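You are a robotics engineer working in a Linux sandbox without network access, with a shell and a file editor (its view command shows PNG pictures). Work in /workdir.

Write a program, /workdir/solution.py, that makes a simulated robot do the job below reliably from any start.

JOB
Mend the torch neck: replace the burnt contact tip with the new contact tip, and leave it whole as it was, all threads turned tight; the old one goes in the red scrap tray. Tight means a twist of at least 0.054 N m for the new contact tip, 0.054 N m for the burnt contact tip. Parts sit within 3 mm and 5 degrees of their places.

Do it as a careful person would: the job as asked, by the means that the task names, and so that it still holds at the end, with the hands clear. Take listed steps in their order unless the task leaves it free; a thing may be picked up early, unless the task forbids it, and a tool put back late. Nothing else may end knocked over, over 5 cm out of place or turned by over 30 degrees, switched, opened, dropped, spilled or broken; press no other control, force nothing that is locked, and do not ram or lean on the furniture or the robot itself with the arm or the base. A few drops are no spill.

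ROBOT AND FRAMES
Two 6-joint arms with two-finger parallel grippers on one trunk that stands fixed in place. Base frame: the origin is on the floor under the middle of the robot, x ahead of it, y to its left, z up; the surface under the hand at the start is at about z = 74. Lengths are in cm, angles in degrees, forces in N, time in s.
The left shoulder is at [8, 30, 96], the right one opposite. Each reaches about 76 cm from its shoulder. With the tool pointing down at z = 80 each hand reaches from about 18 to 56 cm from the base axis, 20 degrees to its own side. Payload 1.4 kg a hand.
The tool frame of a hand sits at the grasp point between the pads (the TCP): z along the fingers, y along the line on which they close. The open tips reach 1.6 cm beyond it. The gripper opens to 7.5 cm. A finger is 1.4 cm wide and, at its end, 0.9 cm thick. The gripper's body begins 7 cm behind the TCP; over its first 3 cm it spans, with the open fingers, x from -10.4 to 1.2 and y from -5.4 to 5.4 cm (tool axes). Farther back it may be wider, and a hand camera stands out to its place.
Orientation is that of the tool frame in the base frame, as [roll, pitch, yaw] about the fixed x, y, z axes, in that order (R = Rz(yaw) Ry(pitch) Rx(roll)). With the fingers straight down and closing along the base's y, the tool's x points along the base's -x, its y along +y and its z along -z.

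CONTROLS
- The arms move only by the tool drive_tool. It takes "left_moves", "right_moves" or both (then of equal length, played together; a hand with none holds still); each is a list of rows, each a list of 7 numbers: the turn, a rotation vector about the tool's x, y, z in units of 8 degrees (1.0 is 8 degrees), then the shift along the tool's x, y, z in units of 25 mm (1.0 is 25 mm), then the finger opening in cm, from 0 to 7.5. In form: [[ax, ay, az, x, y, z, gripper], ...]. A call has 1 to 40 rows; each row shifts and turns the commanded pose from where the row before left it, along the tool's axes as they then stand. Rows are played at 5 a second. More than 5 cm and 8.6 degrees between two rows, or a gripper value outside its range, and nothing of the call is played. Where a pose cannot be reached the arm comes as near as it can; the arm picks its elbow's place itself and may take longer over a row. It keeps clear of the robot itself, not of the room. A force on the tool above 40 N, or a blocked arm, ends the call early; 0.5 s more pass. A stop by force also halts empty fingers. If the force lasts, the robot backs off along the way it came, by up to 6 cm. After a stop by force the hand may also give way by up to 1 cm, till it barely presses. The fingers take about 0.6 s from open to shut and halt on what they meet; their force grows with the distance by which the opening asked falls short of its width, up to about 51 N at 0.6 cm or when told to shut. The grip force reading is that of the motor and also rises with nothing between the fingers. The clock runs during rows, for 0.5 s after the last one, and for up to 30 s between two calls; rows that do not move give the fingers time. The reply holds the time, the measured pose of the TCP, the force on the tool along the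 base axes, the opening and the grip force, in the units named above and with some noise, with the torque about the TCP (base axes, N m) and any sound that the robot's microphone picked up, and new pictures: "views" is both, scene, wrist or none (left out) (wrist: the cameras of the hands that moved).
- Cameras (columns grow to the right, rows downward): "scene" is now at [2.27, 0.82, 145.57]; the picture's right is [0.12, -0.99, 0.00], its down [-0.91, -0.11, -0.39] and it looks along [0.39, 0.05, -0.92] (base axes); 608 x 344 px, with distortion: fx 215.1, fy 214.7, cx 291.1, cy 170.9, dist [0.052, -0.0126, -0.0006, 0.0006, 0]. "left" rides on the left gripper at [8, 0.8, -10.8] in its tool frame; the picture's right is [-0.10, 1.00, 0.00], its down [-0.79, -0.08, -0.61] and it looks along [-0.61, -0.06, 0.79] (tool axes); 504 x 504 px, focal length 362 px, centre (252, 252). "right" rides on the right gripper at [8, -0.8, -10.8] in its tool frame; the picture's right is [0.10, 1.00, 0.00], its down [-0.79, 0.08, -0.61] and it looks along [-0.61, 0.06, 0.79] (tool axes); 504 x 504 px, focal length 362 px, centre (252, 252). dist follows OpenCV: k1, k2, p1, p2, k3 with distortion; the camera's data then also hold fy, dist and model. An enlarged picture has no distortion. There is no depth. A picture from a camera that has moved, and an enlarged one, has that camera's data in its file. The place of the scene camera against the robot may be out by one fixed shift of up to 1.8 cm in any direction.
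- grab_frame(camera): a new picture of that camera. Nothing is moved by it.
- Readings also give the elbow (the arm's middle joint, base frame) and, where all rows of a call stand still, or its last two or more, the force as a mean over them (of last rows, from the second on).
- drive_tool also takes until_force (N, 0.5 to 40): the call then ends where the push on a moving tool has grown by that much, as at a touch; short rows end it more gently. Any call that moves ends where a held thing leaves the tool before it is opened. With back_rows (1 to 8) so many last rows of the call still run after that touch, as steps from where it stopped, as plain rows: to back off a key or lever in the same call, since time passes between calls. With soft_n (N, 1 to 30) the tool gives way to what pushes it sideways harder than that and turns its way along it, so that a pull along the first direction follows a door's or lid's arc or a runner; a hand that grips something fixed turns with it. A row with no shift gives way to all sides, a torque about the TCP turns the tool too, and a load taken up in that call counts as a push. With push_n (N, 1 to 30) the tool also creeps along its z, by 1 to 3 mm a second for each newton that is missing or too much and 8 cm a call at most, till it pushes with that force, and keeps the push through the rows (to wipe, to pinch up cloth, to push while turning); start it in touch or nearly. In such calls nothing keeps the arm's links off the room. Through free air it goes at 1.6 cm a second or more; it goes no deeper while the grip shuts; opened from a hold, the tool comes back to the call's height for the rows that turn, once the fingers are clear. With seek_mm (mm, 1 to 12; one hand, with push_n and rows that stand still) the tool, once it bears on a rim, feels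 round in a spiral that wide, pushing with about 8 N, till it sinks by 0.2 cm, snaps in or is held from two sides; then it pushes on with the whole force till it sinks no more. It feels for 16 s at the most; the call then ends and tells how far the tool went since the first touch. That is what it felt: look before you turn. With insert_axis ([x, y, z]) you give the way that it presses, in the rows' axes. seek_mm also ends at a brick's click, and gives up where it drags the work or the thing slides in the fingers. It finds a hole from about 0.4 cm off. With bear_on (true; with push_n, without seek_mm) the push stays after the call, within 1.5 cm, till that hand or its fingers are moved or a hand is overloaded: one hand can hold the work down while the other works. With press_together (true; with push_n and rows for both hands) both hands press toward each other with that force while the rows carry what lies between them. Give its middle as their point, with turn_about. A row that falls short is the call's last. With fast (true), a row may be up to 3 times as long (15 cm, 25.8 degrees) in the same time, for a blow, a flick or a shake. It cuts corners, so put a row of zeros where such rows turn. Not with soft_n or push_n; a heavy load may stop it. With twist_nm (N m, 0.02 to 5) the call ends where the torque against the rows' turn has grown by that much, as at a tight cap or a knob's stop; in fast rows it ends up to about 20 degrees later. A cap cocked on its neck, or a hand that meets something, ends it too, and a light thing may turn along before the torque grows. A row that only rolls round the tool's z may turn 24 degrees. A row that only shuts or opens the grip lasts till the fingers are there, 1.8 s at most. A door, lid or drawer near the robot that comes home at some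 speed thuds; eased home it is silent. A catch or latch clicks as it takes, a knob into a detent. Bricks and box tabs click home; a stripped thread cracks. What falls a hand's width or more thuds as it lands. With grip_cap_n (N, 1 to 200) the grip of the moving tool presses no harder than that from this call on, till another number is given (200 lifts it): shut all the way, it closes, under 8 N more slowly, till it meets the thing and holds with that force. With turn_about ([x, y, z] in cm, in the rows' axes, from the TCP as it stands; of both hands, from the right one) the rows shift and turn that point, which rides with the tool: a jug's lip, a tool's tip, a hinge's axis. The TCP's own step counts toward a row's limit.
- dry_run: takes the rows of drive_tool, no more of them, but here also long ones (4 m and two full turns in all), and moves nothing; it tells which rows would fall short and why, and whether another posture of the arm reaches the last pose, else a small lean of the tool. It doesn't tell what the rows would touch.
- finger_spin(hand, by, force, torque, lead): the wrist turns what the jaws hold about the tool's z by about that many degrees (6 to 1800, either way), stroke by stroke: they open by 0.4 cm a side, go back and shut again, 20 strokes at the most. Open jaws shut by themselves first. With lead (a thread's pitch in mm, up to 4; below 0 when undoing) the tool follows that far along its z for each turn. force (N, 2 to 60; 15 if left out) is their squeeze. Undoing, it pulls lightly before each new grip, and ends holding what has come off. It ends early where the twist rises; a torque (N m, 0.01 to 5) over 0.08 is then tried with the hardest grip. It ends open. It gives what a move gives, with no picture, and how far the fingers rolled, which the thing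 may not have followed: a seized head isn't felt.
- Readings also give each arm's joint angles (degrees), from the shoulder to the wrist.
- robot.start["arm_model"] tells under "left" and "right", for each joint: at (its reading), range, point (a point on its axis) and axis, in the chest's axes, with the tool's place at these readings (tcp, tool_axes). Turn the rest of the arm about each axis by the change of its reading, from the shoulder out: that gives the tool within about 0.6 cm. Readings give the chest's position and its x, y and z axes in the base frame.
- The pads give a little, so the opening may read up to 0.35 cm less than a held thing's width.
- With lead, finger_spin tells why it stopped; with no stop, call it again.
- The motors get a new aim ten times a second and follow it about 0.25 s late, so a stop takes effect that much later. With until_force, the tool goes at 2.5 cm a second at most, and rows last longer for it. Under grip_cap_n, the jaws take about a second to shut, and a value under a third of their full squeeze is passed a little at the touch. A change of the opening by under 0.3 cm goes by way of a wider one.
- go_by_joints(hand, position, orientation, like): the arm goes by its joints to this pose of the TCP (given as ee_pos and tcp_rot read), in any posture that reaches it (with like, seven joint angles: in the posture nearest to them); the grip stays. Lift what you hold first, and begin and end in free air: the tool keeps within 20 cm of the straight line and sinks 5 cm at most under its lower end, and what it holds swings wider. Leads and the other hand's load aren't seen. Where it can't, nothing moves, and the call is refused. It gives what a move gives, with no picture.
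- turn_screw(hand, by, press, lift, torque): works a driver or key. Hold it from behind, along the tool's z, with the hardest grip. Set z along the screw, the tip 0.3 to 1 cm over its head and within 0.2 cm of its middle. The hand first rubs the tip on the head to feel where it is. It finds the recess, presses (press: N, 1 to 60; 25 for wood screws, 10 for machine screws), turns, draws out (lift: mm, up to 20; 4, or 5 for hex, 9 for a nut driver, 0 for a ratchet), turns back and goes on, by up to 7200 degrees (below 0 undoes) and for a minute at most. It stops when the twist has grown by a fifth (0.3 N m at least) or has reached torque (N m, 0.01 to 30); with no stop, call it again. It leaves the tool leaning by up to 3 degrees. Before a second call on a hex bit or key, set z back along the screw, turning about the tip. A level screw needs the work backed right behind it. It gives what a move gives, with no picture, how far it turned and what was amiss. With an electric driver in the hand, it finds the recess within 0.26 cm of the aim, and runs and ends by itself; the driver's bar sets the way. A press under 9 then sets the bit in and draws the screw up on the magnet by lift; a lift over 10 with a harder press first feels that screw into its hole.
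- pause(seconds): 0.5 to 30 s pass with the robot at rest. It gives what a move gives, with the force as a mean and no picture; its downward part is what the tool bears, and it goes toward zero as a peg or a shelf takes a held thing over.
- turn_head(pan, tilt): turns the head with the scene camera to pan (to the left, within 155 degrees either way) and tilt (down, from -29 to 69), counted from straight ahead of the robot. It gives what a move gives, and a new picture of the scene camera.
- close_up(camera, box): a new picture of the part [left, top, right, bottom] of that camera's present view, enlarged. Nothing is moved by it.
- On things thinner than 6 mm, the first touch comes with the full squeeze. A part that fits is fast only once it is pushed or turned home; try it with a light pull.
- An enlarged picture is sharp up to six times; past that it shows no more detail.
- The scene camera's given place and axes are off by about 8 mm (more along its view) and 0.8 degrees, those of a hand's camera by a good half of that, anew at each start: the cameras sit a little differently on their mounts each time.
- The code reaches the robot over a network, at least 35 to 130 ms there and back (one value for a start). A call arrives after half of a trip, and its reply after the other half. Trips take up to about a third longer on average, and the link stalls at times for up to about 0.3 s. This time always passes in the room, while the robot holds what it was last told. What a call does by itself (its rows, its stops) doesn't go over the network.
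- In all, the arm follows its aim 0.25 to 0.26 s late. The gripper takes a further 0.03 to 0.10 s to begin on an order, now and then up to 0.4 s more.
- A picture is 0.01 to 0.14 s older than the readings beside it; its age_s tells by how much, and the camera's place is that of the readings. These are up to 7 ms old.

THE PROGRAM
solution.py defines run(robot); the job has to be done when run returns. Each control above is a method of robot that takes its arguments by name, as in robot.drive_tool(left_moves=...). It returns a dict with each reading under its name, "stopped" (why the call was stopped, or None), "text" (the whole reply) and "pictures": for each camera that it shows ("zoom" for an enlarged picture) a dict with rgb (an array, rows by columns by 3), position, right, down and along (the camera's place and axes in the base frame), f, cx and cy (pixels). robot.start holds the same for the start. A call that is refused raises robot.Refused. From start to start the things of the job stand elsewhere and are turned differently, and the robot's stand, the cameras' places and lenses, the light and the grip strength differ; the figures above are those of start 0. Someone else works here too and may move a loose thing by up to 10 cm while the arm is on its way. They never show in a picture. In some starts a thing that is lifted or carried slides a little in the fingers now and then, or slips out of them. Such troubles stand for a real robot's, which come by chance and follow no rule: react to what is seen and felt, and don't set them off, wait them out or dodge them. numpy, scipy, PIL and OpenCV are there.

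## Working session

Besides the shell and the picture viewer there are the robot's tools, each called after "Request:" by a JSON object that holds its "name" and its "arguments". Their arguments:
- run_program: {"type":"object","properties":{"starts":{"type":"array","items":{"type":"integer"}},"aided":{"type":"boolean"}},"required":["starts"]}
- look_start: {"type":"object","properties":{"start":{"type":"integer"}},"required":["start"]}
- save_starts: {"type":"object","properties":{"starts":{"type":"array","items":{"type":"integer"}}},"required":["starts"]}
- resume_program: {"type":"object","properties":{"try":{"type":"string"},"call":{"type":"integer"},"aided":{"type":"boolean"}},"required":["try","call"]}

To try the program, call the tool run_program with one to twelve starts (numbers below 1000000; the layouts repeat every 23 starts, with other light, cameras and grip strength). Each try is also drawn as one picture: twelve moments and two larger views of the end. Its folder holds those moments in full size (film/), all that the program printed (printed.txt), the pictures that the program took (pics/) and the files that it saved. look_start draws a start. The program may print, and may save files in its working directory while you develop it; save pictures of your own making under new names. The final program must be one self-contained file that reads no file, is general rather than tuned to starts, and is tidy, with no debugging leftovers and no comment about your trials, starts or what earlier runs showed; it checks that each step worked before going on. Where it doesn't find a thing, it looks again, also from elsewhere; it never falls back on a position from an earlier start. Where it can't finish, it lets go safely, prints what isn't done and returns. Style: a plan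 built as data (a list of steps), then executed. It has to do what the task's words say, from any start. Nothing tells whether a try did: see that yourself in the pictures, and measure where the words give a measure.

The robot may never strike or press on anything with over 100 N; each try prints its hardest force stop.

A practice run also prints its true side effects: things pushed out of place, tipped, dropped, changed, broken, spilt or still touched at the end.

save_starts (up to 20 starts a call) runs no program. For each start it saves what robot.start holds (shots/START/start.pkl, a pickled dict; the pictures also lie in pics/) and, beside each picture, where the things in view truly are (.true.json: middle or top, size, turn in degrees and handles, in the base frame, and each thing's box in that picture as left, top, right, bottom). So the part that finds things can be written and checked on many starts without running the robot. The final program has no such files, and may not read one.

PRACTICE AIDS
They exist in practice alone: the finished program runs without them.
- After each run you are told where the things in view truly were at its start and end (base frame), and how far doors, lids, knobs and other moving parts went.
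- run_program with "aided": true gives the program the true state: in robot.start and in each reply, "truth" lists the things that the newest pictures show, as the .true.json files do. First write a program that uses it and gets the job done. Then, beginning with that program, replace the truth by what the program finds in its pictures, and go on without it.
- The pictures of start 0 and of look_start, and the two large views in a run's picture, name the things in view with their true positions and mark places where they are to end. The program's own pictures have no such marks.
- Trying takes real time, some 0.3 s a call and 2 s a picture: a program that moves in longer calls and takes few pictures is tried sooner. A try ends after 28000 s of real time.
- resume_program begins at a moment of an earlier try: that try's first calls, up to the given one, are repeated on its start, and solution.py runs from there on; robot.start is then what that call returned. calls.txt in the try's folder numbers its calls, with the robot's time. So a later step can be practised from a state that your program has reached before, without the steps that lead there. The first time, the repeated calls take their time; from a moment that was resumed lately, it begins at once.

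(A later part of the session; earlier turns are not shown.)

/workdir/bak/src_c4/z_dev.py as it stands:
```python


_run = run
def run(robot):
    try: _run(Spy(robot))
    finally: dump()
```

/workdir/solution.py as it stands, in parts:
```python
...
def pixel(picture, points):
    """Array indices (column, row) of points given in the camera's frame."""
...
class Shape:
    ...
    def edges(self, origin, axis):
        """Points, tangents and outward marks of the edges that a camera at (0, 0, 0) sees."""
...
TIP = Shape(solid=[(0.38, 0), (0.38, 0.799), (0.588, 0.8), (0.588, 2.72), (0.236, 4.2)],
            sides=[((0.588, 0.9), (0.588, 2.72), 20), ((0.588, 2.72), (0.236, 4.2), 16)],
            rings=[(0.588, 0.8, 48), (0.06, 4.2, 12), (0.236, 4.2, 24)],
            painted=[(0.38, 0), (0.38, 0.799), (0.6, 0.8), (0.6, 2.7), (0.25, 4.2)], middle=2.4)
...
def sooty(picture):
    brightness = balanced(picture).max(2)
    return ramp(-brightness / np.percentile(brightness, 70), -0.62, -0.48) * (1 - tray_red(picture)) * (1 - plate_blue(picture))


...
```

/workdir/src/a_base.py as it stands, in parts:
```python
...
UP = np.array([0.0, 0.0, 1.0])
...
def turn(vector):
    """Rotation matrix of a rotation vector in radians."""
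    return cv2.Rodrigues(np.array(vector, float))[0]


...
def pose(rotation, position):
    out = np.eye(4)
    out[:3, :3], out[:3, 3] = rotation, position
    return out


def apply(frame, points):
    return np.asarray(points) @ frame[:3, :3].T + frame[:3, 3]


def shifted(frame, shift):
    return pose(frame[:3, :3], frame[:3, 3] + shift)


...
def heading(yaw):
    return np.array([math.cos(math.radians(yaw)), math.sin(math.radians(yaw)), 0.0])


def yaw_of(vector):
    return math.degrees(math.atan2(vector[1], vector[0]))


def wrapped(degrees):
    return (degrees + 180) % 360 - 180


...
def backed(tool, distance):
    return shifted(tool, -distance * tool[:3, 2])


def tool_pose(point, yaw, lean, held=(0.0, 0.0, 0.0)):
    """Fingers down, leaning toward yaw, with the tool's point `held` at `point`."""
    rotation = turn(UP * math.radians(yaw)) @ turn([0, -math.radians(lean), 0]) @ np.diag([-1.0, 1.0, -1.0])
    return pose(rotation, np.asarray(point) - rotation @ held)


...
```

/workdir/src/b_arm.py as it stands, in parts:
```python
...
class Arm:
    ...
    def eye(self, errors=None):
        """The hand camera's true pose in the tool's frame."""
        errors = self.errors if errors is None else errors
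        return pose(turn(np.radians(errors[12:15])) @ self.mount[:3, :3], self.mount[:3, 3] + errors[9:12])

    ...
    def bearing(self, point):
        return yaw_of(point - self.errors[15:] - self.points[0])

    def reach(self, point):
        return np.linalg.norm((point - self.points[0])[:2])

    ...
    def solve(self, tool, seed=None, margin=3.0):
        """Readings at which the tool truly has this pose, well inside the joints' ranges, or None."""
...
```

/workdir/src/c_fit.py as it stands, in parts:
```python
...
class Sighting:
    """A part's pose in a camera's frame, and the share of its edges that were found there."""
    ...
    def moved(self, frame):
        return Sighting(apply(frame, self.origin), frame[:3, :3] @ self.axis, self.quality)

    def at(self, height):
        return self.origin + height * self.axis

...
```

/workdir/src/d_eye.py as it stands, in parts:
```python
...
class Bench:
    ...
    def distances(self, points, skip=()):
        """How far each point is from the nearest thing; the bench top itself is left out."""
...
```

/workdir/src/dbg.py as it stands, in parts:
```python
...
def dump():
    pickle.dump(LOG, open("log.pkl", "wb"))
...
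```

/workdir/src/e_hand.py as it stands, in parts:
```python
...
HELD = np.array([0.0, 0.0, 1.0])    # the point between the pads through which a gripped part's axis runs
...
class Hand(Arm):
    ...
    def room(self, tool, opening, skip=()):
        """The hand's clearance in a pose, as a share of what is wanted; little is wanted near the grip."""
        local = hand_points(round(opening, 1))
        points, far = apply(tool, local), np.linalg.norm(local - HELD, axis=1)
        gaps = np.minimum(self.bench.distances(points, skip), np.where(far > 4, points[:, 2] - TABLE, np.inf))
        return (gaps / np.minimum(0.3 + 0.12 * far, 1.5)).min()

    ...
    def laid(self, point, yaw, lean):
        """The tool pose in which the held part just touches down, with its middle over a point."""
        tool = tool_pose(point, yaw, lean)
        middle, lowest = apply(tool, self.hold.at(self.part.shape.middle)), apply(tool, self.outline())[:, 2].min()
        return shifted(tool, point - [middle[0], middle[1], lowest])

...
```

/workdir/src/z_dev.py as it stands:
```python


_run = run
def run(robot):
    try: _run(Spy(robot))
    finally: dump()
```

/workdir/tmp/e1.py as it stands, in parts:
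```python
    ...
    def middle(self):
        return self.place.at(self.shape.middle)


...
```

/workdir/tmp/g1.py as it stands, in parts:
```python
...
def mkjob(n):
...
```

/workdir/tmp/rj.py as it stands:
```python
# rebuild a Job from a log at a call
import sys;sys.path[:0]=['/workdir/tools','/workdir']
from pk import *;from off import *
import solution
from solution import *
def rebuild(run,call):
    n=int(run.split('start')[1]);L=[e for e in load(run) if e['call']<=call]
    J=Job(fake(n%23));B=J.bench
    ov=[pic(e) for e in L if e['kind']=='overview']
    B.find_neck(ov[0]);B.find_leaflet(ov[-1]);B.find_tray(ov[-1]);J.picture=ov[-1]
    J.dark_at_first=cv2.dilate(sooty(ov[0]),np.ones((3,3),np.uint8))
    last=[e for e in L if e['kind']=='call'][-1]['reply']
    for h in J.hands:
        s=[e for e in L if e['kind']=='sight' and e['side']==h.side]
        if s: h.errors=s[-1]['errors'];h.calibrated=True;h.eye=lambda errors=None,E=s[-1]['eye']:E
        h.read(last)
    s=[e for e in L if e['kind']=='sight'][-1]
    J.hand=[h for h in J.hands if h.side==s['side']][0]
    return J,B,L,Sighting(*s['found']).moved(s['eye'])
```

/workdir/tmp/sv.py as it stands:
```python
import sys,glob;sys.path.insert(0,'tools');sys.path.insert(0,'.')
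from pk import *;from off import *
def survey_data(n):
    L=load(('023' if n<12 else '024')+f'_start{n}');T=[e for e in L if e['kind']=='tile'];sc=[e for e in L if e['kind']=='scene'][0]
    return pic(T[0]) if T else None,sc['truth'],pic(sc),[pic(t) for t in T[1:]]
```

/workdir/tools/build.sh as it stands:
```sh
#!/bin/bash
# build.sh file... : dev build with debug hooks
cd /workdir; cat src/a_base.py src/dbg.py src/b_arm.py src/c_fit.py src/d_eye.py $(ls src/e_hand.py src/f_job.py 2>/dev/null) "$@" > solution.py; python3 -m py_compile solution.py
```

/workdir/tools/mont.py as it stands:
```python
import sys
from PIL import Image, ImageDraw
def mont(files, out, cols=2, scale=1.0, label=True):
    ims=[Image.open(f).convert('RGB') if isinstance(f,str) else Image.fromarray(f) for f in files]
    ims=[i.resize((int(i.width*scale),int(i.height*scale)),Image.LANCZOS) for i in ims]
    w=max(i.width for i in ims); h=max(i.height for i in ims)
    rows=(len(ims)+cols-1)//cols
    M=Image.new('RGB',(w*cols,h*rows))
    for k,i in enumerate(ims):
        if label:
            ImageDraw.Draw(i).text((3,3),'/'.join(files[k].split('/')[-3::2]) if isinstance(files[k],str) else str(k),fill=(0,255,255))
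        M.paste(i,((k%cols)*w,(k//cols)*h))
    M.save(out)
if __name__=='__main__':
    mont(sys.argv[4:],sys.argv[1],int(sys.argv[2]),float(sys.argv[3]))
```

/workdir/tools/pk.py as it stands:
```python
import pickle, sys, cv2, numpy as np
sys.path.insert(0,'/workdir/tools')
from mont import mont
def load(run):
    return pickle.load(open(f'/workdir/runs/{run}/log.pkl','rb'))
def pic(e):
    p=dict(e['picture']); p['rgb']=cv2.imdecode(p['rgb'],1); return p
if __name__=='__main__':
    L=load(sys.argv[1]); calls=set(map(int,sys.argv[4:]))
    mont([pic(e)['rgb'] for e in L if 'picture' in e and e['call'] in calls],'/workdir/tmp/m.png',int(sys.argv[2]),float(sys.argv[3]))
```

View /workdir/tmp/m.png

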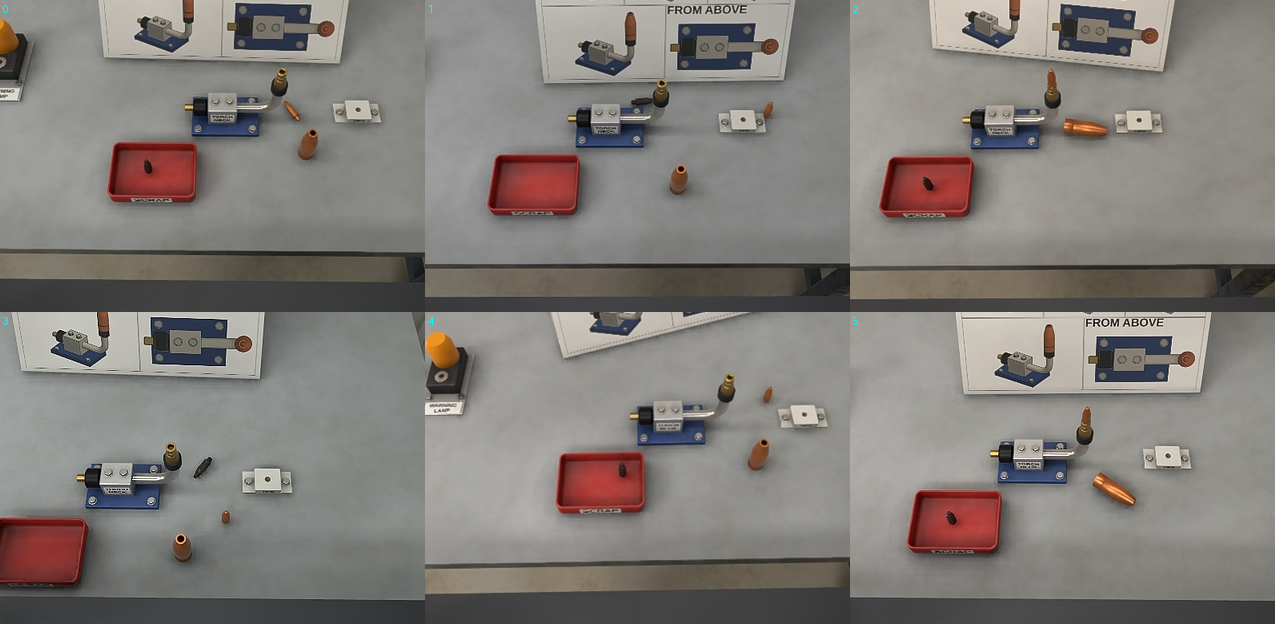

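```bash
cd /workdir; sed -n '/HOOK dropped/,/#212/p' runs/032_start6/log.txt | cut -c1-220; echo; grep -B8 -A6 "arm was blocked" runs/032_start6/log.txt | cut -c1-260; echo;  grep -B8 -A6 "arm was blocked" runs/032_start3/log.txt | cut -c1-260
```

```text
HOOK dropped burnt tip 11 15 [36.51  4.28 85.  ]
#192 t398 TROUBLE what=the burnt tip slipped out of the fingers
#202 t415 overview
#202 t415 tray tray=[35.75  6.   90.  ] score=0.8171830773353577
#202 t415 survey name=nozzle likely=[(array([ 39.42, -18.69,  74.  ]), array([0., 0., 1.]), np.float64(0.94))]
#202 t415 survey name=burnt tip likely=[(array([37.44,  2.77, 74.  ]), array([0., 0., 1.]), np.float64(0.59))]
#202 t415 survey name=new tip likely=[(array([ 51.41, -21.93,  74.  ]), array([0., 0., 1.]), np.float64(0.79)), (array([ 38.96, -18.36,  74.59]), array([ 0.87, -0.5 ,  0.  ]), np.float64(0.45))]
#202 t415 STEP name=put the burnt tip in the scrap tray
#203 t415 overview
#203 t415 tray tray=[35.75  6.   90.  ] score=0.8160974979400635
#203 t415 survey name=nozzle likely=[(array([ 39.42, -18.69,  74.  ]), array([0., 0., 1.]), np.float64(0.94))]
#203 t415 survey name=burnt tip likely=[(array([37.44,  2.77, 74.  ]), array([0., 0., 1.]), np.float64(0.59))]
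#203 t415 survey name=new tip likely=[(array([ 51.41, -21.94,  74.  ]), array([0., 0., 1.]), np.float64(0.79)), (array([ 38.96, -18.36,  74.59]), array([ 0.87, -0.5 ,  0.  ]), np.float64(0.45))]
#204 t415 overview
#204 t415 tray tray=[35.75  6.   90.  ] score=0.81580650806427
#204 t415 survey name=nozzle likely=[(array([ 39.42, -18.68,  74.  ]), array([0., 0., 1.]), np.float64(0.93))]
#204 t415 survey name=burnt tip likely=[(array([37.44,  2.77, 74.  ]), array([0., 0., 1.]), np.float64(0.59))]
#204 t415 survey name=new tip likely=[(array([ 51.4 , -21.93,  74.  ]), array([0., 0., 1.]), np.float64(0.8)), (array([ 38.96, -18.35,  74.59]), array([ 0.87, -0.5 ,  0.  ]), np.float64(0.45))]
#207 t425 sight TIP q0.92 s0.74 room [37.76  2.67 74.45] [ 0.1 -0.1] tool [-9.23 -0.21 10.48] [0.1 0.1]
#207 t425 TROUBLE what=there is no way to grip the burnt tip where it is
#211 t440 overview
#211 t440 tray tray=[35.75  6.   90.  ] score=0.8165693879127502
#211 t440 survey name=nozzle likely=[(array([ 39.42, -18.68,  74.  ]), array([0., 0., 1.]), np.float64(0.93))]
#211 t440 survey name=burnt tip likely=[(array([37.46,  2.76, 74.  ]), array([0., 0., 1.]), np.float64(0.6))]
#211 t440 survey name=new tip likely=[(array([ 51.4 , -21.93,  74.  ]), array([0., 0., 1.]), np.float64(0.8)), (array([ 38.96, -18.35,  74.59]), array([ 0.87, -0.5 ,  0.  ]), np.float64(0.45))]
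#211 t440 STEP name=move the nozzle out of the way
#212 t440 overview

#489 t1025 push foot=[ 0.07 -0.05  0.7 ] force=[-4.  -2.7  5.7] tilt=[0.12 0.26]
#490   TRUE gas nozzle [44.9, -13.0, 88.4] tilt 0 yaw -171.0
#490 t1026 push foot=[ 0.09 -0.05  0.47] force=[-7.  -3.6  9. ] tilt=[-0.7  -0.17]
#491 t1027 push foot=[-0.   -0.09  0.3 ] force=[-4.2 -3.   8.7] tilt=[-0.79 -0.27]
#492 t1028 push foot=[-0.11 -0.08  0.03] force=[-4.2 -2.7 13.4] tilt=[-0.54 -0.09]
#493   TRUE gas nozzle [44.9, -13.0, 87.9] tilt 0 yaw -171.0
#493 !! drive_tool None ['heard: snap']
#493 t1029 push foot=[-0.25 -0.16 -0.57] force=[-2.7 -1.7 13.7] tilt=[0.18 0.24]
#494 !! drive_tool stopped in row 2 (right hand): the arm was blocked; the commanded pose is now the measured one ['stops so far: 1', 'stopped in row 2 (right hand): the arm was blocked; the commanded pose is now the measured one']
#494 t1031 TROUBLE what=the right arm stopped: stopped in row 2 (right hand): the arm was blocked; the commanded pose is now the measured one
#495 !! pause None ['stops so far: 1']
#496 !! go_by_joints None ['stops so far: 1']
#497 !! drive_tool None ['stops so far: 1']
#497 t1034 pull aim=0.6 rose=0.17 force=[ 5.8  3.  -8.5]
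#498 !! drive_tool None ['stops so far: 1']
#499 !! go_by_joints None ['stops so far: 1']

#503 t1062 push foot=[-0.06 -0.08  1.05] force=[-0.7  0.   0.6] tilt=[ 0.79 -0.29]
#504 t1063 push foot=[-0.02 -0.12  0.87] force=[-1.6  0.1  3. ] tilt=[-0.34  0.05]
#505   TRUE gas nozzle [44.8, 7.0, 88.7] tilt 1 yaw 108.0
#505 t1064 push foot=[ 0.01 -0.1   0.73] force=[-5.   2.2  5.5] tilt=[-1.32  0.6 ]
#506   TRUE gas nozzle [44.8, 7.0, 88.4] tilt 1 yaw 108.0
#506 t1065 push foot=[-0.07 -0.08  0.37] force=[-3.4  1.3  7. ] tilt=[-1.07  0.43]
#507 t1066 push foot=[-0.15 -0.07  0.18] force=[-3.5  1.5 10.5] tilt=[-1.08  0.44]
#508   TRUE gas nozzle [44.8, 7.0, 88.2] tilt 1 yaw 108.0
#508 !! drive_tool stopped in row 2 (left hand): the arm was blocked; the commanded pose is now the measured one ['stops so far: 1', 'stopped in row 2 (left hand): the arm was blocked; the commanded pose is now the measured one']
#508 t1068 TROUBLE what=the left arm stopped: stopped in row 2 (left hand): the arm was blocked; the commanded pose is now the measured one
#509 !! pause None ['stops so far: 1']
#510 !! go_by_joints None ['stops so far: 1']
#511 !! drive_tool None ['stops so far: 1']
#511 t1071 pull aim=0.6 rose=0.1 force=[ 3.9 -2.5 -6. ]
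#512 !! drive_tool None ['stops so far: 1']
#513 !! go_by_joints None ['stops so far: 1']
```

```bash
cd /workdir; for d in runs/031_start34 runs/031_start36 runs/032_start{0,3,6,11}; do echo "== $d"; grep -B3 -A3 "held thing left" $d/log.txt | grep -E "TRUE|held thing|put_down|STEP" | cut -c1-110; done
```

```text
== runs/031_start34
#63 t93 put_down point=[25.8   8.61 74.  ] yaw=-45 lean=22 bare=5.800000190734863
#64   TRUE gas nozzle [26.7, 6.0, 75.3] tilt 90 yaw -174.0
#64 !! drive_tool stopped in row 23 (left hand): the held thing left the tool; the commanded pose is now the m
#64 t106 TROUBLE what=the left arm stopped: stopped in row 23 (left hand): the held thing left the tool; the c
== runs/031_start36
#380   TRUE gas nozzle [34.0, -13.4, 77.4] tilt 0 yaw -179.0
#380 !! drive_tool stopped in row 9 (right hand): the held thing left the tool; the commanded pose is now the 
#380 t821 TROUBLE what=the right arm stopped: stopped in row 9 (right hand): the held thing left the tool; the
== runs/032_start0
#402 t842 put_down point=[35.78 -9.53 74.  ] yaw=15 lean=15 bare=6.099999904632568
#403   TRUE gas nozzle [32.0, -0.7, 75.3] tilt 90 yaw 140.0
#403 !! drive_tool stopped in row 14 (right hand): the held thing left the tool; the commanded pose is now the
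#403 t847 TROUBLE what=the right arm stopped: stopped in row 14 (right hand): the held thing left the tool; th
#404   TRUE gas nozzle [30.9, 0.2, 75.3] tilt 90 yaw 141.0
== runs/032_start3
#414 t899 put_down point=[38.02 29.31 74.  ] yaw=75 lean=-1 bare=7.599999904632568
#415   TRUE gas nozzle [34.1, 23.4, 75.3] tilt 90 yaw -61.0
#415 !! drive_tool stopped in row 20 (left hand): the held thing left the tool; the commanded pose is now the 
#415 t907 TROUBLE what=the left arm stopped: stopped in row 20 (left hand): the held thing left the tool; the 
== runs/032_start6
#226 t469 put_down point=[ 34.77 -10.67  74.  ] yaw=15 lean=29 bare=6.900000095367432
#227   TRUE gas nozzle [39.3, -20.1, 75.3] tilt 90 yaw -91.0
#227 !! drive_tool stopped in row 9 (right hand): the held thing left the tool; the commanded pose is now the 
#227 t476 TROUBLE what=the right arm stopped: stopped in row 9 (right hand): the held thing left the tool; the
#253   TRUE gas nozzle [39.2, -20.1, 76.9] tilt 90 yaw -91.0
#254   TRUE gas nozzle [36.1, -19.6, 75.3] tilt 90 yaw -93.0
#254 !! drive_tool stopped in row 12 (right hand): the held thing left the tool; the commanded pose is now the
#254 t523 TROUBLE what=the right arm stopped: stopped in row 12 (right hand): the held thing left the tool; th
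== runs/032_start11
#182 t377 put_down point=[40.42  0.01 74.  ] yaw=30 lean=14 bare=4.900000095367432
#183   TRUE burnt contact tip [38.1, 3.0, 74.6] tilt 90 yaw -126.0
#183 !! drive_tool stopped in row 14 (left hand): the held thing left the tool; the commanded pose is now the 
#183 t385 TROUBLE what=the left arm stopped: stopped in row 14 (left hand): the held thing left the tool; the 
```

```bash
cd /workdir; grep -E "tray|put_down|STEP|TROUBLE|grip name" runs/032_start11/log.txt | cut -c1-130 | head -40; cat > tmp/t11.py <<'E'
from rj import *
J,B,L,hold=rebuild('032_start11',181)
h=J.hand;print(h.side,B.tray[:3,3],yaw_of(B.tray[:3,0]),h.reach(B.tray[:3,3]),h.bearing(B.tray[:3,3]),h.errors)
h.part=B.burnt;h.hold=Sighting(HELD+1.5*np.array([.26,0,.966]),-np.array([.26,0,.966]));h.opening=1.1
floor=B.tray[:3,3]+.4*UP
for lean in (0,8,15,22,30,38,45,52):
  row=[]
  for off in range(-90,91,15):
    t=h.laid(floor,h.bearing(floor)+off,lean)
    tools=[t,shifted(t,5*UP),shifted(t,8*UP),backed(t,5),backed(t,8)]
    row.append(''.join('r' if h.room(x,3.1)<=.9 else 'k' if h.solve(x) is None else '.' for x in tools))
  print(lean,*row)
E
cd tmp; python3 t11.py
```

```text
#0 t0 STEP name=find the torch neck and the scrap tray
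#1   TRUE red scrap tray [24.4, 26.0, 75.4] tilt 0 yaw -90.0
#6 t10 tray tray=[24.75 25.5  90.  ] score=0.8426598906517029
#6 t10 tray tray=[24.75 25.5  90.  ] score=0.8426598906517029
#6 t10 STEP name=calibrate the hand on the neck
#41 t63 STEP name=take the nozzle off
#41 t63 grip name=nozzle hand=left yaw=0 lean=22 held=22 cost=1.14
#62 t100 grip name=new tip fallback=left yaw=0 lean=15
#62 t100 put_down point=[25.29  3.88 74.  ] yaw=-30 lean=22 bare=6.099999904632568
#70 t126 STEP name=unscrew the burnt tip
#182 t377 STEP name=put the burnt tip in the scrap tray
#182 t377 grip name=new tip hand=left yaw=0 lean=15 held=15 cost=0.15
#182 t377 put_down point=[40.42  0.01 74.  ] yaw=30 lean=14 bare=4.900000095367432
#183 t385 TROUBLE what=the left arm stopped: stopped in row 14 (left hand): the held thing left the tool; the commanded pose is no
#193 t402 tray tray=[24.75 25.5  90.  ] score=0.8436254262924194
#193 t402 STEP name=put the burnt tip in the scrap tray
#194 t402 tray tray=[24.75 25.5  90.  ] score=0.8452669978141785
#195 t402 tray tray=[24.75 25.5  90.  ] score=0.8449974656105042
#195 t402 TROUBLE what=there is no way to grip the burnt tip where it is
#198 t410 tray tray=[24.75 25.5  90.  ] score=0.8445397019386292
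#198 t410 STEP name=move the nozzle out of the way
#199 t410 tray tray=[24.75 25.5  90.  ] score=0.8453749418258667
#199 t410 grip name=nozzle hand=right yaw=30 lean=15 held=15 cost=2.68
#251 t495 grip name=new tip hand=right yaw=15 lean=30 held=30 cost=0.65
#251 t495 put_down point=[45.77 -5.93 74.  ] yaw=0 lean=14 bare=6.5
#259 t517 STEP name=put the burnt tip in the scrap tray
#261 t524 tray tray=[24.75 25.5  90.  ] score=0.8442283272743225
#262 t524 tray tray=[24.75 25.5  90.  ] score=0.8457868099212646
#265 t532 TROUBLE what=there is no way to grip the burnt tip where it is
#272 t547 tray tray=[24.75 25.5  90.  ] score=0.8454920649528503
#272 t547 STEP name=move the nozzle out of the way
#273 t547 tray tray=[24.75 25.5  90.  ] score=0.8447270393371582
#273 t547 grip name=nozzle hand=right yaw=0 lean=15 held=15 cost=0.0
#287 t578 grip name=new tip hand=right yaw=15 lean=30 held=30 cost=0.65
#287 t578 put_down point=[25.29  8.04 74.  ] yaw=30 lean=15 bare=5.300000190734863
#295 t601 STEP name=put the burnt tip in the scrap tray
#297 t608 tray tray=[24.75 25.5  90.  ] score=0.8447979092597961
#298 t608 tray tray=[24.75 25.5  90.  ] score=0.8455643057823181
#301 t617 grip name=burnt tip fallback=right yaw=-84 lean=-28
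#317 t647 grip name=new tip hand=right yaw=15 lean=30 held=30 cost=0.65
left [24.75 25.5  74.  ] 90.0 19.28244019827366 -11.458685047376282 [ 0.11 -0.52 -1.27  1.3  -0.26 -1.07  0.79  1.38 -0.07  0.08  0.45 -0.6  -0.11  0.26 -0.68  0.72 -0.84 -0.03]
0 kkkkk k.... r.... r.... r.... rkkkk kkkkk kkkkk k.... r.... r.... r.... k....
8 kk.k. k.... kk.k. rk.k. rkkkk kkkkk kkkkk kkkkk k.... r.... r..kk rk.k. kk.k.
15 kk.k. k..k. kk.k. kk.k. kkkkk kkkkk kkkkk kkkkk kk.kk kk.k. kkkkk kk.kk kk.k.
22 k..k. kk.kk kk.kk kk.kk kkkkk kkkkk kkkkk kkkkk kkkkk kk.kk kkkkk kk.kk kk.kk
30 k...k kkkkk kkkkk kkkkk kkkkk kkkkk kkkkk kkkkk kkkkk kkkkk kkkkk kkkkk kkkkk
38 k..kk kkkkk kkkkk kkkkk kkkkk kkkkk kkkkk kkkkk kkkkk kkkkk kkkkk kkkkk kkkkk
45 kkkkk kkkkk kkkkk rkkkk kkkkk kkkkk kkkkk kkkkk kkkkk kkkkk rkkkk rkkkk kkkkk
52 rkkkk rkkkk rkkkk rkkkk rkkkk rkkkk rkkkk rkkkk rkkkk rkkkk rkkkk rkkkk rkkkk
```

```bash
cd /workdir; nproc; bash tools/build.sh src/z_dev.py; cat > tmp/cov.py <<'E'
import sys;sys.path[:0]=['/workdir/tmp','/workdir/tools','/workdir']
from g1 import *
import multiprocessing as mp
def tp(point,yaw,lean,roll):
    R=tool_pose(point,yaw,lean)[:3,:3]; R=turn(heading(yaw)*math.radians(roll))@R
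    return pose(R,point-R@HELD)
def feas(J,part,heights,skews,leans,rolls=(0,),backs=(0,2,4,6,8),thr=0.4,see=True,margin=1.1):
    B=J.bench;P=part.place;r=part.shape.radius;ax=yaw_of(P.axis)
    for sk in skews:
      s=math.radians(abs(sk));op=min(7.5,2*r/math.cos(s)+1.4*math.tan(s)+2*margin) if abs(sk)<60 else min(7.5,part.shape.length+2)
      for hgt in (heights if abs(sk)<60 else [part.shape.length/2]):
       for flip in (0,180):
        for lean in leans:
         for roll in rolls:
          low=0.6*math.cos(math.radians(lean))+0.7*abs(math.sin(math.radians(lean)))
          t=tp(P.at(hgt)+UP*max(0,low+.08-r),ax+flip+sk,lean,roll)
          h=J.hand
          if any(h.room(backed(t,b),op,[part,B.new,B.burnt])<=thr for b in backs): continue
          if see and any(B.distances(np.linspace(part.middle(),apply(backed(t,b),h.eye()[:3,3]),20)[2:],[part]).min()<-.4 for b in (0,8)): continue
          for h in J.hands:
            if all(h.solve(x,margin=4) is not None for x in (t,backed(t,backs[-1]))): return True
    return False
def one(a):
    n,k=a;rng=np.random.default_rng(1000*n+k);J,B=mkjob(n);B.new.place=None
    part=B.nozzle if k%2 else B.burnt
    if part is B.nozzle: B.new.place=Sighting(B.neck+2.4*UP,UP)
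    while True:
        c=B.neck*[1,1,0]+heading(rng.uniform(0,360))*8*math.sqrt(rng.uniform())+UP*(74+part.shape.radius)
        ax=heading(rng.uniform(0,360));P=Sighting(c-ax*part.shape.middle,ax)
        if B.distances(np.array([P.at(h) for h in np.linspace(0,part.shape.length,8)])).min()>part.shape.radius*.9:break
    part.place=P;L=(-28,-15,0,15,30,40,50);H=(1.2,2.4,4,5.5) if k%2 else (1.2,2.35,3.2)
    a=feas(J,part,[part.grip],[0],L)
    b=a or feas(J,part,H,[0],L,see=False,backs=(0,2,4,6),margin=.7)
    c=b or feas(J,part,H,[20,-20,40,-40],L,see=False,backs=(0,2,4,6),margin=.7)
    d=c or feas(J,part,H,[55,-55,75,-75,90],L,see=False,backs=(0,2,4,6),margin=.7)
    return n,k%2,a,b,c,d,apply(np.linalg.inv(B.fixture),part.middle())[:2],wrapped(yaw_of(P.axis)-yaw_of(B.fixture[:3,0]))
if __name__=='__main__':
    R=mp.Pool().map(one,[(n,k) for n in range(23) for k in range(16)])
    import pickle;pickle.dump(R,open('/workdir/tmp/cov.pkl','wb'))
    for p in (0,1):print(p,np.array([r[2:6] for r in R if r[1]==p]).mean(0))
    print([(r[1],r[6].round(1).tolist(),round(r[7])) for r in R if not r[4]][:60])
E
time python3 tmp/cov.py
```

```text
2
0 [0.39 0.54 0.85 0.88]
1 [0.43 0.69 0.92 0.96]
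[(0, [3.4, -5.2], 172), (1, [-3.1, -2.9], 127), (0, [0.0, -2.9], -40), (1, [3.8, -6.7], 13), (0, [-0.9, -7.3], 179), (0, [0.4, -1.2], -50), (1, [0.2, -3.9], -92), (1, [-2.1, -1.6], 147), (0, [-2.0, -0.5], 157), (1, [-0.5, -3.6], -84), (1, [-4.2, -1.4], 95), (0, [-2.2, -6.5], -130), (1, [-0.2, -3.5], -42), (1, [-1.8, -1.4], -139), (0, [-2.4, 1.0], 134), (1, [-4.6, -5.8], 43), (0, [-4.7, 1.1], 174), (0, [1.8, 5.9], -38), (1, [-6.4, -3.2], -156), (0, [0.4, -3.3], 91), (0, [2.8, -4.8], -34), (0, [-0.8, -3.3], 126), (1, [-0.6, -1.7], 94), (0, [-0.7, 0.0], 80), (0, [1.4, -4.0], -48), (0, [4.4, 6.1], -175), (0, [-7.1, 1.2], 44), (1, [1.3, 4.4], 43), (0, [4.0, 6.2], 20), (1, [0.4, 0.2], 88), (0, [1.6, -6.4], -95), (0, [0.1, 2.9], 94), (0, [0.7, -4.1], -64), (0, [4.6, 6.1], 19), (0, [-0.2, -3.8], -90), (0, [0.9, -4.6], 84), (0, [0.9, -0.0], 71), (1, [-2.0, 1.7], -147), (1, [-2.5, 1.2], 22), (0, [-5.5, -1.4], 15), (0, [-1.4, 1.9], -141), (0, [4.2, -6.3], 89)]
real	1m25.420s
user	2m44.850s
sys	0m0.501s
```

```bash
cd /workdir; sed -n '/HOOK dropped/,/#402/p' runs/032_start1/log.txt | grep -vE "tray tray|overview|name=nozzle|name=new tip|TRUE gas|settle|sight NOZZLE|finger|calibrate|pull|down" | cut -c1-200 | sed 's/array//g;s/np.float64//g' | head -50; ls runs/032_start1/pics | wc -l; ls runs/032_start1/pics | sed -n '1,3p'; grep -nE "grab_frame" runs/032_start1/calls.txt | awk -F'[: ]+' '$2>325 && $2<350' | head -20
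```

```text
HOOK dropped burnt tip 1 15 [43.08 -2.04 92.14]
#209 t432 survey name=burnt tip likely=[(([48.45,  1.73, 74.59]), ([-0., -1.,  0.]), (0.75))]
#209 t432 STEP name=put the burnt tip in the scrap tray
#210 t432 survey name=burnt tip likely=[(([48.45, -2.44, 74.59]), ([0., 1., 0.]), (0.75))]
#211 t432 survey name=burnt tip likely=[(([48.45, -2.43, 74.59]), ([0., 1., 0.]), (0.75))]
#211 t432 TROUBLE what=there is no way to grip the burnt tip where it is
#214 t441 survey name=burnt tip likely=[(([48.45, -2.43, 74.59]), ([0., 1., 0.]), (0.74))]
#214 t441 STEP name=move the nozzle out of the way
#215 t441 survey name=burnt tip likely=[(([48.46,  1.74, 74.59]), ([-0., -1.,  0.]), (0.75))]
#240 t495 STEP name=put the burnt tip in the scrap tray
#242 t502 survey name=burnt tip likely=[(([48.47,  1.74, 74.59]), ([-0., -1.,  0.]), (0.75))]
#243 t502 survey name=burnt tip likely=[(([48.46,  1.73, 74.59]), ([-0., -1.,  0.]), (0.75))]
#246 t511 sight TIP q0.44 s0.66 room [46.96 18.91 72.98] [25.7 50.4] tool [-8.38 17.47 19.84] [-44.1  27.6]
#246 t511 sight TIP q0.40 s0.65 room [48.34 21.65 73.32] [-25.8 -51.1] tool [-10.67  18.98  21.27] [ 40.8 -28.1]
#246 t511 sight TIP q0.24 s0.46 room [47.71 20.38 71.16] [0.1 0.1] tool [-8.35 18.28 22.17] [-36.1  -0. ]
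#247 t511 sight TIP q0.18 s0.59 room [45.17  5.46 72.94] [ 0.6 -0.1] tool [-1.39  7.29 14.25] [-36.4  -0.4]
#247 t511 sight TIP q0.19 s0.30 room [46.87  6.23 73.93] [11.5 56.1] tool [-3.43  6.98 14.63] [-30.9  40.2]
#247 t511 sight TIP q0.29 s0.30 room [48.15 10.86 73.78] [-13.6 -55.4] tool [-6.17 10.13 17.04] [ 36.  -38.5]
#250 t518 sight TIP q0.18 s0.56 room [45.49  5.9  72.76] [-0.7  0.6] tool [-1.87  7.17 14.75] [-35.9   1. ]
#250 t518 sight TIP q0.19 s0.30 room [46.52  5.81 74.26] [11.2 56.1] tool [-3.43  6.51 14.09] [-30.3  40. ]
#250 t518 sight TIP q0.31 s0.29 room [49.19 12.34 72.9 ] [-13.7 -55.5] tool [-7.15 10.39 18.87] [ 35.8 -38. ]
#251 t518 sight TIP q0.23 s0.48 room [47.43 20.06 71.57] [ 0.3 -0. ] tool [-8.57 17.75 21.74] [-36.3  -0.1]
#251 t518 sight TIP q0.45 s0.46 room [46.72 18.66 73.11] [25.8 50.4] tool [-8.47 17.   19.68] [-44.3  26.9]
#251 t518 sight TIP q0.42 s0.45 room [48.12 21.4  73.46] [-26.  -50.9] tool [-10.79  18.46  21.11] [ 41.3 -27.3]
#251 t518 grip name=burnt tip hand=left yaw=75 lean=15 held=96 cost=3.99
#260 t538 sight HOLDER q0.81 s0.85 room [44.65 -1.21 83.64] [ 3.8 -0.3] tool [ 0.    1.82 14.03] [-21.7   2.7]
#265 t544 sight HOLDER q0.83 s0.81 room [43.22 -3.63 84.53] [ 2.1 -0.3] tool [ 1.37  0.05 10.48] [-24.3   1.5]
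#270 t549 sight HOLDER q0.88 s0.84 room [43.67 -3.23 84.43] [0.5 0.8] tool [-0.01 -0.51 10.15] [-23.3   1. ]
#275 t555 sight HOLDER q0.76 s0.89 room [43.6  -3.39 84.5 ] [0.5 0.9] tool [ 0.97 -0.29  9.65] [-40.4   1.3]
#278 t563 sight HOLDER q0.81 s0.81 room [43.66 -3.35 84.47] [0.1 0.6] tool [ 1.83 -0.09 10.79] [-24.5   0.5]
#281 t568 sight HOLDER q0.84 s0.83 room [43.47 -3.37 84.41] [-0.2  0.4] tool [ 0.19  0.2  10.51] [-17.1   0.2]
#284 t574 sight HOLDER q0.86 s0.83 room [43.49 -3.34 84.39] [0.  0.3] tool [-0.58  0.17 10.05] [-14.4  -0. ]
#287 t586 ELSEWHERE name=burnt tip guess=[46.72 18.66 73.11] found=None
#289 t592 survey name=burnt tip likely=[(([48.47,  1.72, 74.59]), ([-0., -1.,  0.]), (0.76))]
#292 t599 sight TIP q0.73 s0.70 room [48.37  1.53 74.68] [  7.  -56.9] tool [-5.89  1.73  9.85] [-37.2 -42.9]
#292 t599 TROUBLE what=there is no way to grip the burnt tip where it is
#299 t614 survey name=burnt tip likely=[(([48.46, -2.42, 74.59]), ([0., 1., 0.]), (0.74))]
#299 t614 STEP name=move the nozzle out of the way
#300 t614 survey name=burnt tip likely=[(([48.46, -2.44, 74.59]), ([0., 1., 0.]), (0.74))]
#325 t670 STEP name=put the burnt tip in the scrap tray
#327 t677 survey name=burnt tip likely=[(([48.47, -2.43, 74.59]), ([0., 1., 0.]), (0.75))]
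#328 t677 survey name=burnt tip likely=[(([48.45, -2.43, 74.59]), ([0., 1., 0.]), (0.75))]
#331 t687 sight TIP q0.40 s0.67 room [45.62  3.21 77.79] [ 14.9 -54.4] tool [-3.75  1.22  6.11] [-40.2 -36.7]
#331 t687 sight TIP q0.32 s0.66 room [50.58 -3.84 72.79] [-17.4  54.6] tool [-10.82  -1.83  12.44] [44.4 35.6]
#331 t687 sight TIP q0.12 s0.50 room [48.78 -0.6  72.38] [-0.1 -0. ] tool [-7.5  -0.13 12.26] [-9.8 -0.5]
#332 t687 sight TIP q0.25 s0.44 room [43.79  8.07 74.96] [-1.  -0.2] tool [0.89 4.26 8.14] [-9.2 -1.1]
#332 t687 sight TIP q0.15 s0.40 room [41.12  7.7  78.14] [47.8 31.4] tool [2.33 2.44 4.68] [-22.5  52.7]
#332 t687 sight TIP q0.18 s0.40 room [46.59 10.04 75.66] [-46.2 -33.9] tool [-0.44  7.45  7.64] [ 18.9 -53.9]
#335 t695 sight TIP q0.46 s0.69 room [46.22  2.93 77.03] [  9.4 -56.4] tool [-4.42  1.07  7.08] [-38.  -41.6]
#335 t695 sight TIP q0.34 s0.67 room [46.28 -0.61 77.41] [-7.3 56.8] tool [-6.47 -1.83  7.04] [36.9 43.1]
448
000_left.json
000_left.png
000_right.json
330:330 687.1 s grab_frame
334:334 695.4 s grab_frame
338:338 706.1 s grab_frame
341:341 712.4 s grab_frame
345:345 723.0 s grab_frame
```

```bash
cd /workdir; cat > tmp/v2.py <<'E'
import sys;sys.path[:0]=['/workdir/tools']
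from pk import *
import glob
L=load('032_start1');ims=[]
for c in (245,246,292,330,331,334,335,338):
    f=glob.glob(f'/workdir/runs/032_start1/pics/{c:03d}_*.png')
    print(c,f)
    if f: ims.append(cv2.resize(cv2.imread(f[0])[...,::-1],(400,400)))
mont(ims,'/workdir/tmp/m.png',4,1.0)
E
python3 tmp/v2.py; ls runs/032_start1/pics | sed -n '200,260p' | grep png | tr '\n' ' '
```

```text
245 []
246 ['/workdir/runs/032_start1/pics/246_right.png']
292 ['/workdir/runs/032_start1/pics/292_right.png']
330 []
331 []
334 ['/workdir/runs/032_start1/pics/334_zoom.png']
335 []
338 []
374_zoom.png 375_zoom.png 378_left.png 379_zoom.png 380_zoom.png 382_left.png 383_zoom.png 384_zoom.png 386_left.png 387_zoom.png 389_left.png 390_zoom.png 391_zoom.png 393_left.png 394_zoom.png 400_left.png 402_zoom.png 403_zoom.png 406_left.png 407_zoom.png 410_zoom.png 413_zoom.png 418_zoom.png 420_zoom.png 428_zoom.png 429_zoom.png 432_left.png 433_zoom.png 434_zoom.png 435_zoom.png 437_left.png 
```

```bash
cd /workdir; cat > tmp/v2.py <<'E'
import sys;sys.path[:0]=['/workdir/tools','/workdir']
from pk import *
from solution import *
L=load('032_start1');ims=[];done=set()
for e in L:
    if e['kind']=='sight' and e['call'] in (246,251,292,331,335) and e['call'] not in done:
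        done.add(e['call']);p=pic(e);im=p['rgb'].copy()
        f=Sighting(*e['found']);pts,_,seen=TIP.edges(f.origin,f.axis)
        for x,y in pixel(p,pts)[seen]: cv2.circle(im,(int(x),int(y)),1,(0,255,0),-1)
        ims+= [cv2.resize(im,(400,400))]
        if e['call']==331: ims+=[cv2.resize((sooty(p)*255).astype(np.uint8)[...,None].repeat(3,2),(400,400))]
for c in (329,333):
    import glob
    f=glob.glob(f'/workdir/runs/032_start1/pics/{c:03d}_*.png')
    if f: ims.append(cv2.resize(cv2.imread(f[0])[...,::-1],(400,400)))
mont(ims,'/workdir/tmp/m.png',4,1.0)
E
cd tmp; python3 v2.py
```

```text
(no output)
```

View /workdir/tmp/m.png

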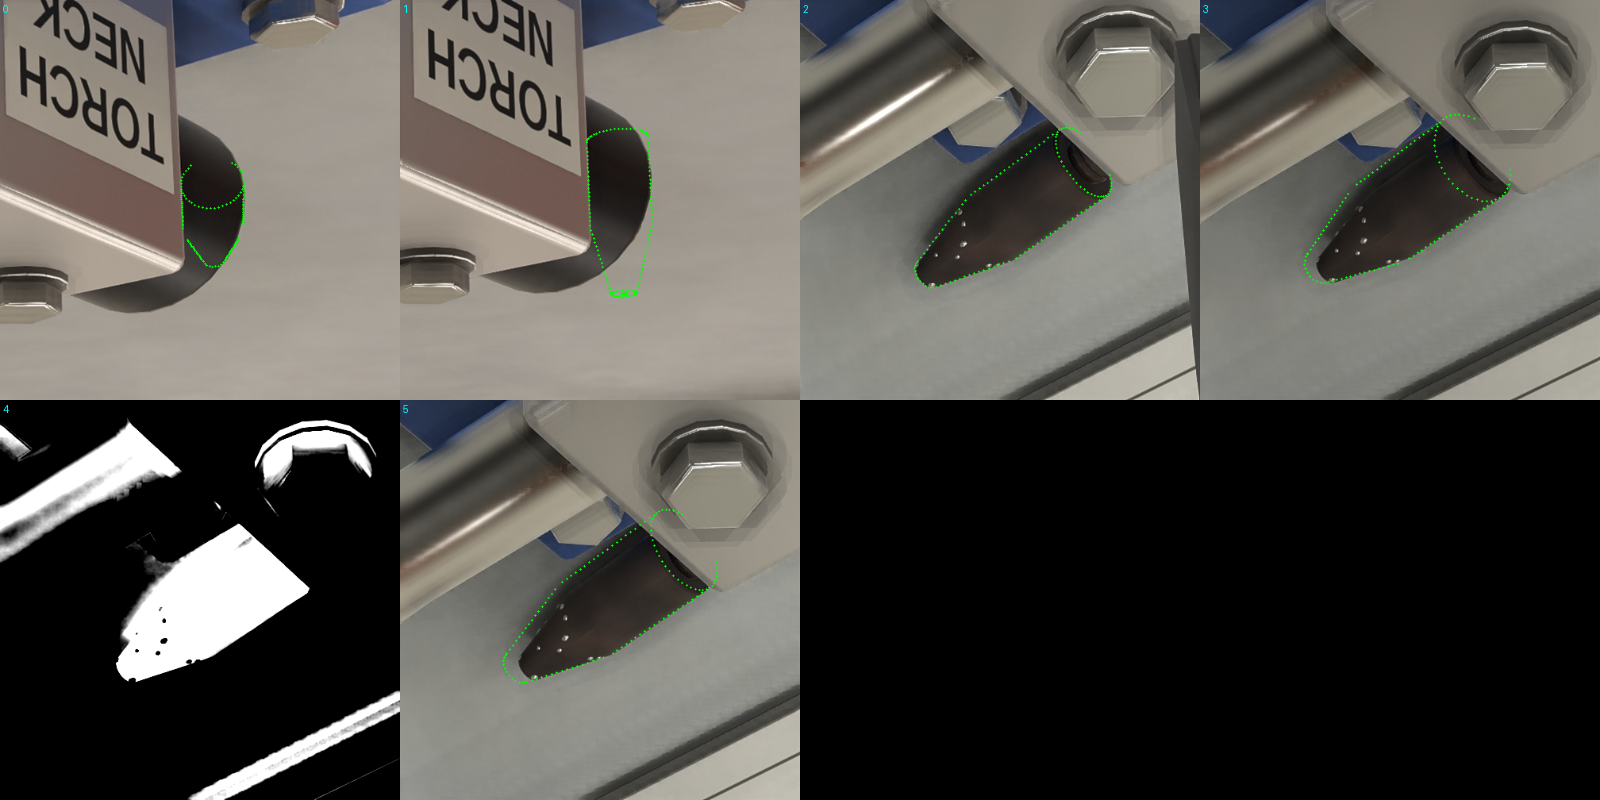

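```bash
cd /workdir; mkdir -p bak/src_c5; cp src/*.py bak/src_c5/; cat > tmp/t12.py <<'E'
from rj import *
import glob,json
for run in ('032_start1','032_start11','032_start10','032_start4'):
  J,B,L,hold=rebuild(run,10000);print(run,B.neck,yaw_of(B.fixture[:3,0]))
  last=None
  for e in L:
    if e['kind']=='sight' and e['shape']=='TIP' and e['call']!=last and 190<e['call']<460:
        g=e['guess'];g=Sighting(*g).moved(e['camera']);m=g.at(2.4)
        if m[2]>77.5: continue
        last=e['call'];eye=e['camera'][:3,3]
        pts=np.linspace(m,eye,80)
        d=B.distances(pts[pts[:,2]>75.6],B.parts).min()
        f=Sighting(*e['found'])
        print(e['call'],apply(np.linalg.inv(B.fixture),m).round(1),'ray %.1f'%d,'q %.2f s %.2f'%(f.quality,e['score']),'rise %.1f'%(f.moved(e['camera']).at(2.4)-m)[2])
E
cd tmp; python3 t12.py | awk '{print}' | head -90
```

```text
032_start1 [43.61 -3.24 84.4 ] 90.05885732918978
246 [20.6 -2.7  0.6] ray -1.3 q 0.44 s 0.66 rise -1.2
247 [ 7.7 -0.5  2.4] ray -1.3 q 0.18 s 0.59 rise -1.1
250 [ 7.8 -0.5  2.4] ray -1.3 q 0.18 s 0.56 rise -1.2
251 [17.  -1.1  2.4] ray -1.4 q 0.23 s 0.48 rise -2.4
292 [ 2.  -4.9  0.6] ray 0.4 q 0.73 s 0.70 rise 0.1
331 [ 2.1 -5.   0.6] ray 0.3 q 0.40 s 0.67 rise 2.8
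332 [12.1 -1.   2.4] ray -1.6 q 0.25 s 0.44 rise 1.0
335 [ 1.9 -4.9  0.6] ray 0.3 q 0.46 s 0.69 rise 2.3
336 [11.9 -0.9  2.4] ray -1.5 q 0.20 s 0.44 rise 0.9
339 [12.1 -2.1  0.6] ray -1.5 q 0.17 s 0.46 rise 1.3
342 [ 2.3 -4.5  0.6] ray 0.5 q 0.60 s 0.61 rise 2.7
343 [ 3.5 -0.1  2.4] ray -0.6 q 0.29 s 0.43 rise -3.2
346 [ 2.  -4.5  0.6] ray 0.1 q 0.28 s 0.53 rise -2.3
382 [ 1.9 -5.   0.6] ray 0.2 q 0.35 s 0.66 rise 2.6
383 [11.9 -1.   2.4] ray -1.6 q 0.21 s 0.45 rise -1.3
384 [ 2.1 11.4  2.4] ray 7.7 q 0.06 s 0.43 rise 1.1
387 [ 1.8 -4.9  0.6] ray 0.4 q 0.38 s 0.66 rise 2.7
388 [ 2.1 11.5  2.4] ray 7.8 q 0.07 s 0.44 rise 0.9
389 [11.8 -0.9  2.4] ray -1.6 q 0.23 s 0.44 rise 0.1
392 [11.9 -1.9  0.6] ray -1.6 q 0.16 s 0.46 rise 3.4
395 [ 2.2 -4.7  0.6] ray 0.7 q 0.63 s 0.76 rise 2.8
396 [ 3.4 -0.1  2.4] ray -0.5 q 0.27 s 0.46 rise -4.7
399 [ 2.1 -4.5  0.6] ray 0.2 q 0.30 s 0.53 rise -3.3
400 [2.5 1.4 2.4] ray 1.0 q 0.15 s 0.43 rise -1.0
439 [ 1.9 -4.9  0.6] ray 0.4 q 0.46 s 0.68 rise 2.3
440 [12.  -0.9  2.4] ray -1.6 q 0.25 s 0.44 rise 1.2
443 [ 1.8 -4.8  0.6] ray 0.4 q 0.46 s 0.68 rise 2.2
444 [11.8 -0.9  2.4] ray -1.6 q 0.24 s 0.44 rise 0.7
447 [12.5 -1.9  0.6] ray -1.5 q 0.16 s 0.46 rise 1.7
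450 [ 2.2 -4.6  0.6] ray 0.6 q 0.88 s 0.71 rise -0.0
032_start11 [35.07  5.96 84.4 ] 90.0
265 [-4.1 -2.6  0.6] ray 4.7 q 0.78 s 0.82 rise -0.0
301 [-4.2 -2.7  0.6] ray 4.7 q 0.77 s 0.80 rise -0.0
305 [-3.8 -2.6  0.6] ray 4.3 q 0.79 s 0.90 rise -0.1
308 [-3.8 -2.5  0.5] ray 3.8 q 0.87 s 0.89 rise 0.1
310 [-3.8 -2.5  0.6] ray 3.0 q 0.83 s 0.86 rise -0.1
313 [-3.8 -2.5  0.5] ray 3.0 q 0.83 s 0.87 rise 0.0
334 [-11.5 -10.1   2.4] ray 6.0 q 0.36 s 0.87 rise -0.9
338 [-11.6  -9.8   2.4] ray 5.4 q 0.38 s 0.88 rise -1.7
341 [-12.7 -10.3   0.4] ray 4.8 q 0.00 s 0.00 rise -0.9
353 [ -5.8 -13.2   0.6] ray 3.7 q 0.92 s 0.88 rise -0.1
357 [ -6.  -11.4   2.4] ray 4.9 q 0.24 s 0.88 rise -0.4
360 [ -6.  -13.2   0.4] ray 4.2 q 0.80 s 0.79 rise -0.0
362 [ -6.2 -13.    0.4] ray 3.8 q 0.73 s 0.75 rise 0.0
386 [-6.8 -3.8  2.4] ray 4.1 q 0.34 s 0.83 rise 0.7
390 [-5.8 -5.1  0.6] ray 3.0 q 0.90 s 0.87 rise 0.1
394 [-5.9 -4.8  0.6] ray 5.2 q 0.86 s 0.85 rise -0.2
397 [-5.8 -4.8  0.4] ray 5.2 q 0.90 s 0.83 rise -0.0
399 [-5.6 -5.   0.4] ray 5.3 q 0.78 s 0.77 rise 0.1
403 [-5.6 -5.1  0.5] ray 5.3 q 0.79 s 0.82 rise -0.1
424 [ 10.3 -12.    2.4] ray 8.3 q 0.37 s 0.89 rise 0.8
427 [  8.5 -11.6   0.5] ray 8.0 q 0.80 s 0.86 rise 0.1
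429 [  8.4 -11.5   0.5] ray 8.0 q 0.76 s 0.83 rise -0.0
435 [  8.3 -11.5   0.5] ray 8.0 q 0.77 s 0.83 rise -0.0
032_start10 [ 44.37 -11.11  84.4 ] 46.51603698730469
237 [-2.5  1.8  2.4] ray 3.0 q 0.89 s 0.89 rise 0.1
240 [-3.2  1.5  2.5] ray 3.0 q 0.86 s 0.93 rise 0.0
242 [-3.1  1.6  2.5] ray 2.2 q 0.81 s 0.93 rise -0.0
032_start4 [49.25 -0.65 84.4 ] 135.26828002929688
234 [ 2.6 -6.6  2.4] ray 3.0 q 0.81 s 0.83 rise -0.3
237 [ 2.2 -6.3  2.1] ray 2.7 q 0.82 s 0.96 rise 0.1
239 [ 2.3 -6.6  2.2] ray 3.0 q 0.84 s 0.94 rise 0.0
242 [ 2.3 -6.5  2.2] ray 2.8 q 0.84 s 0.95 rise 0.0
```

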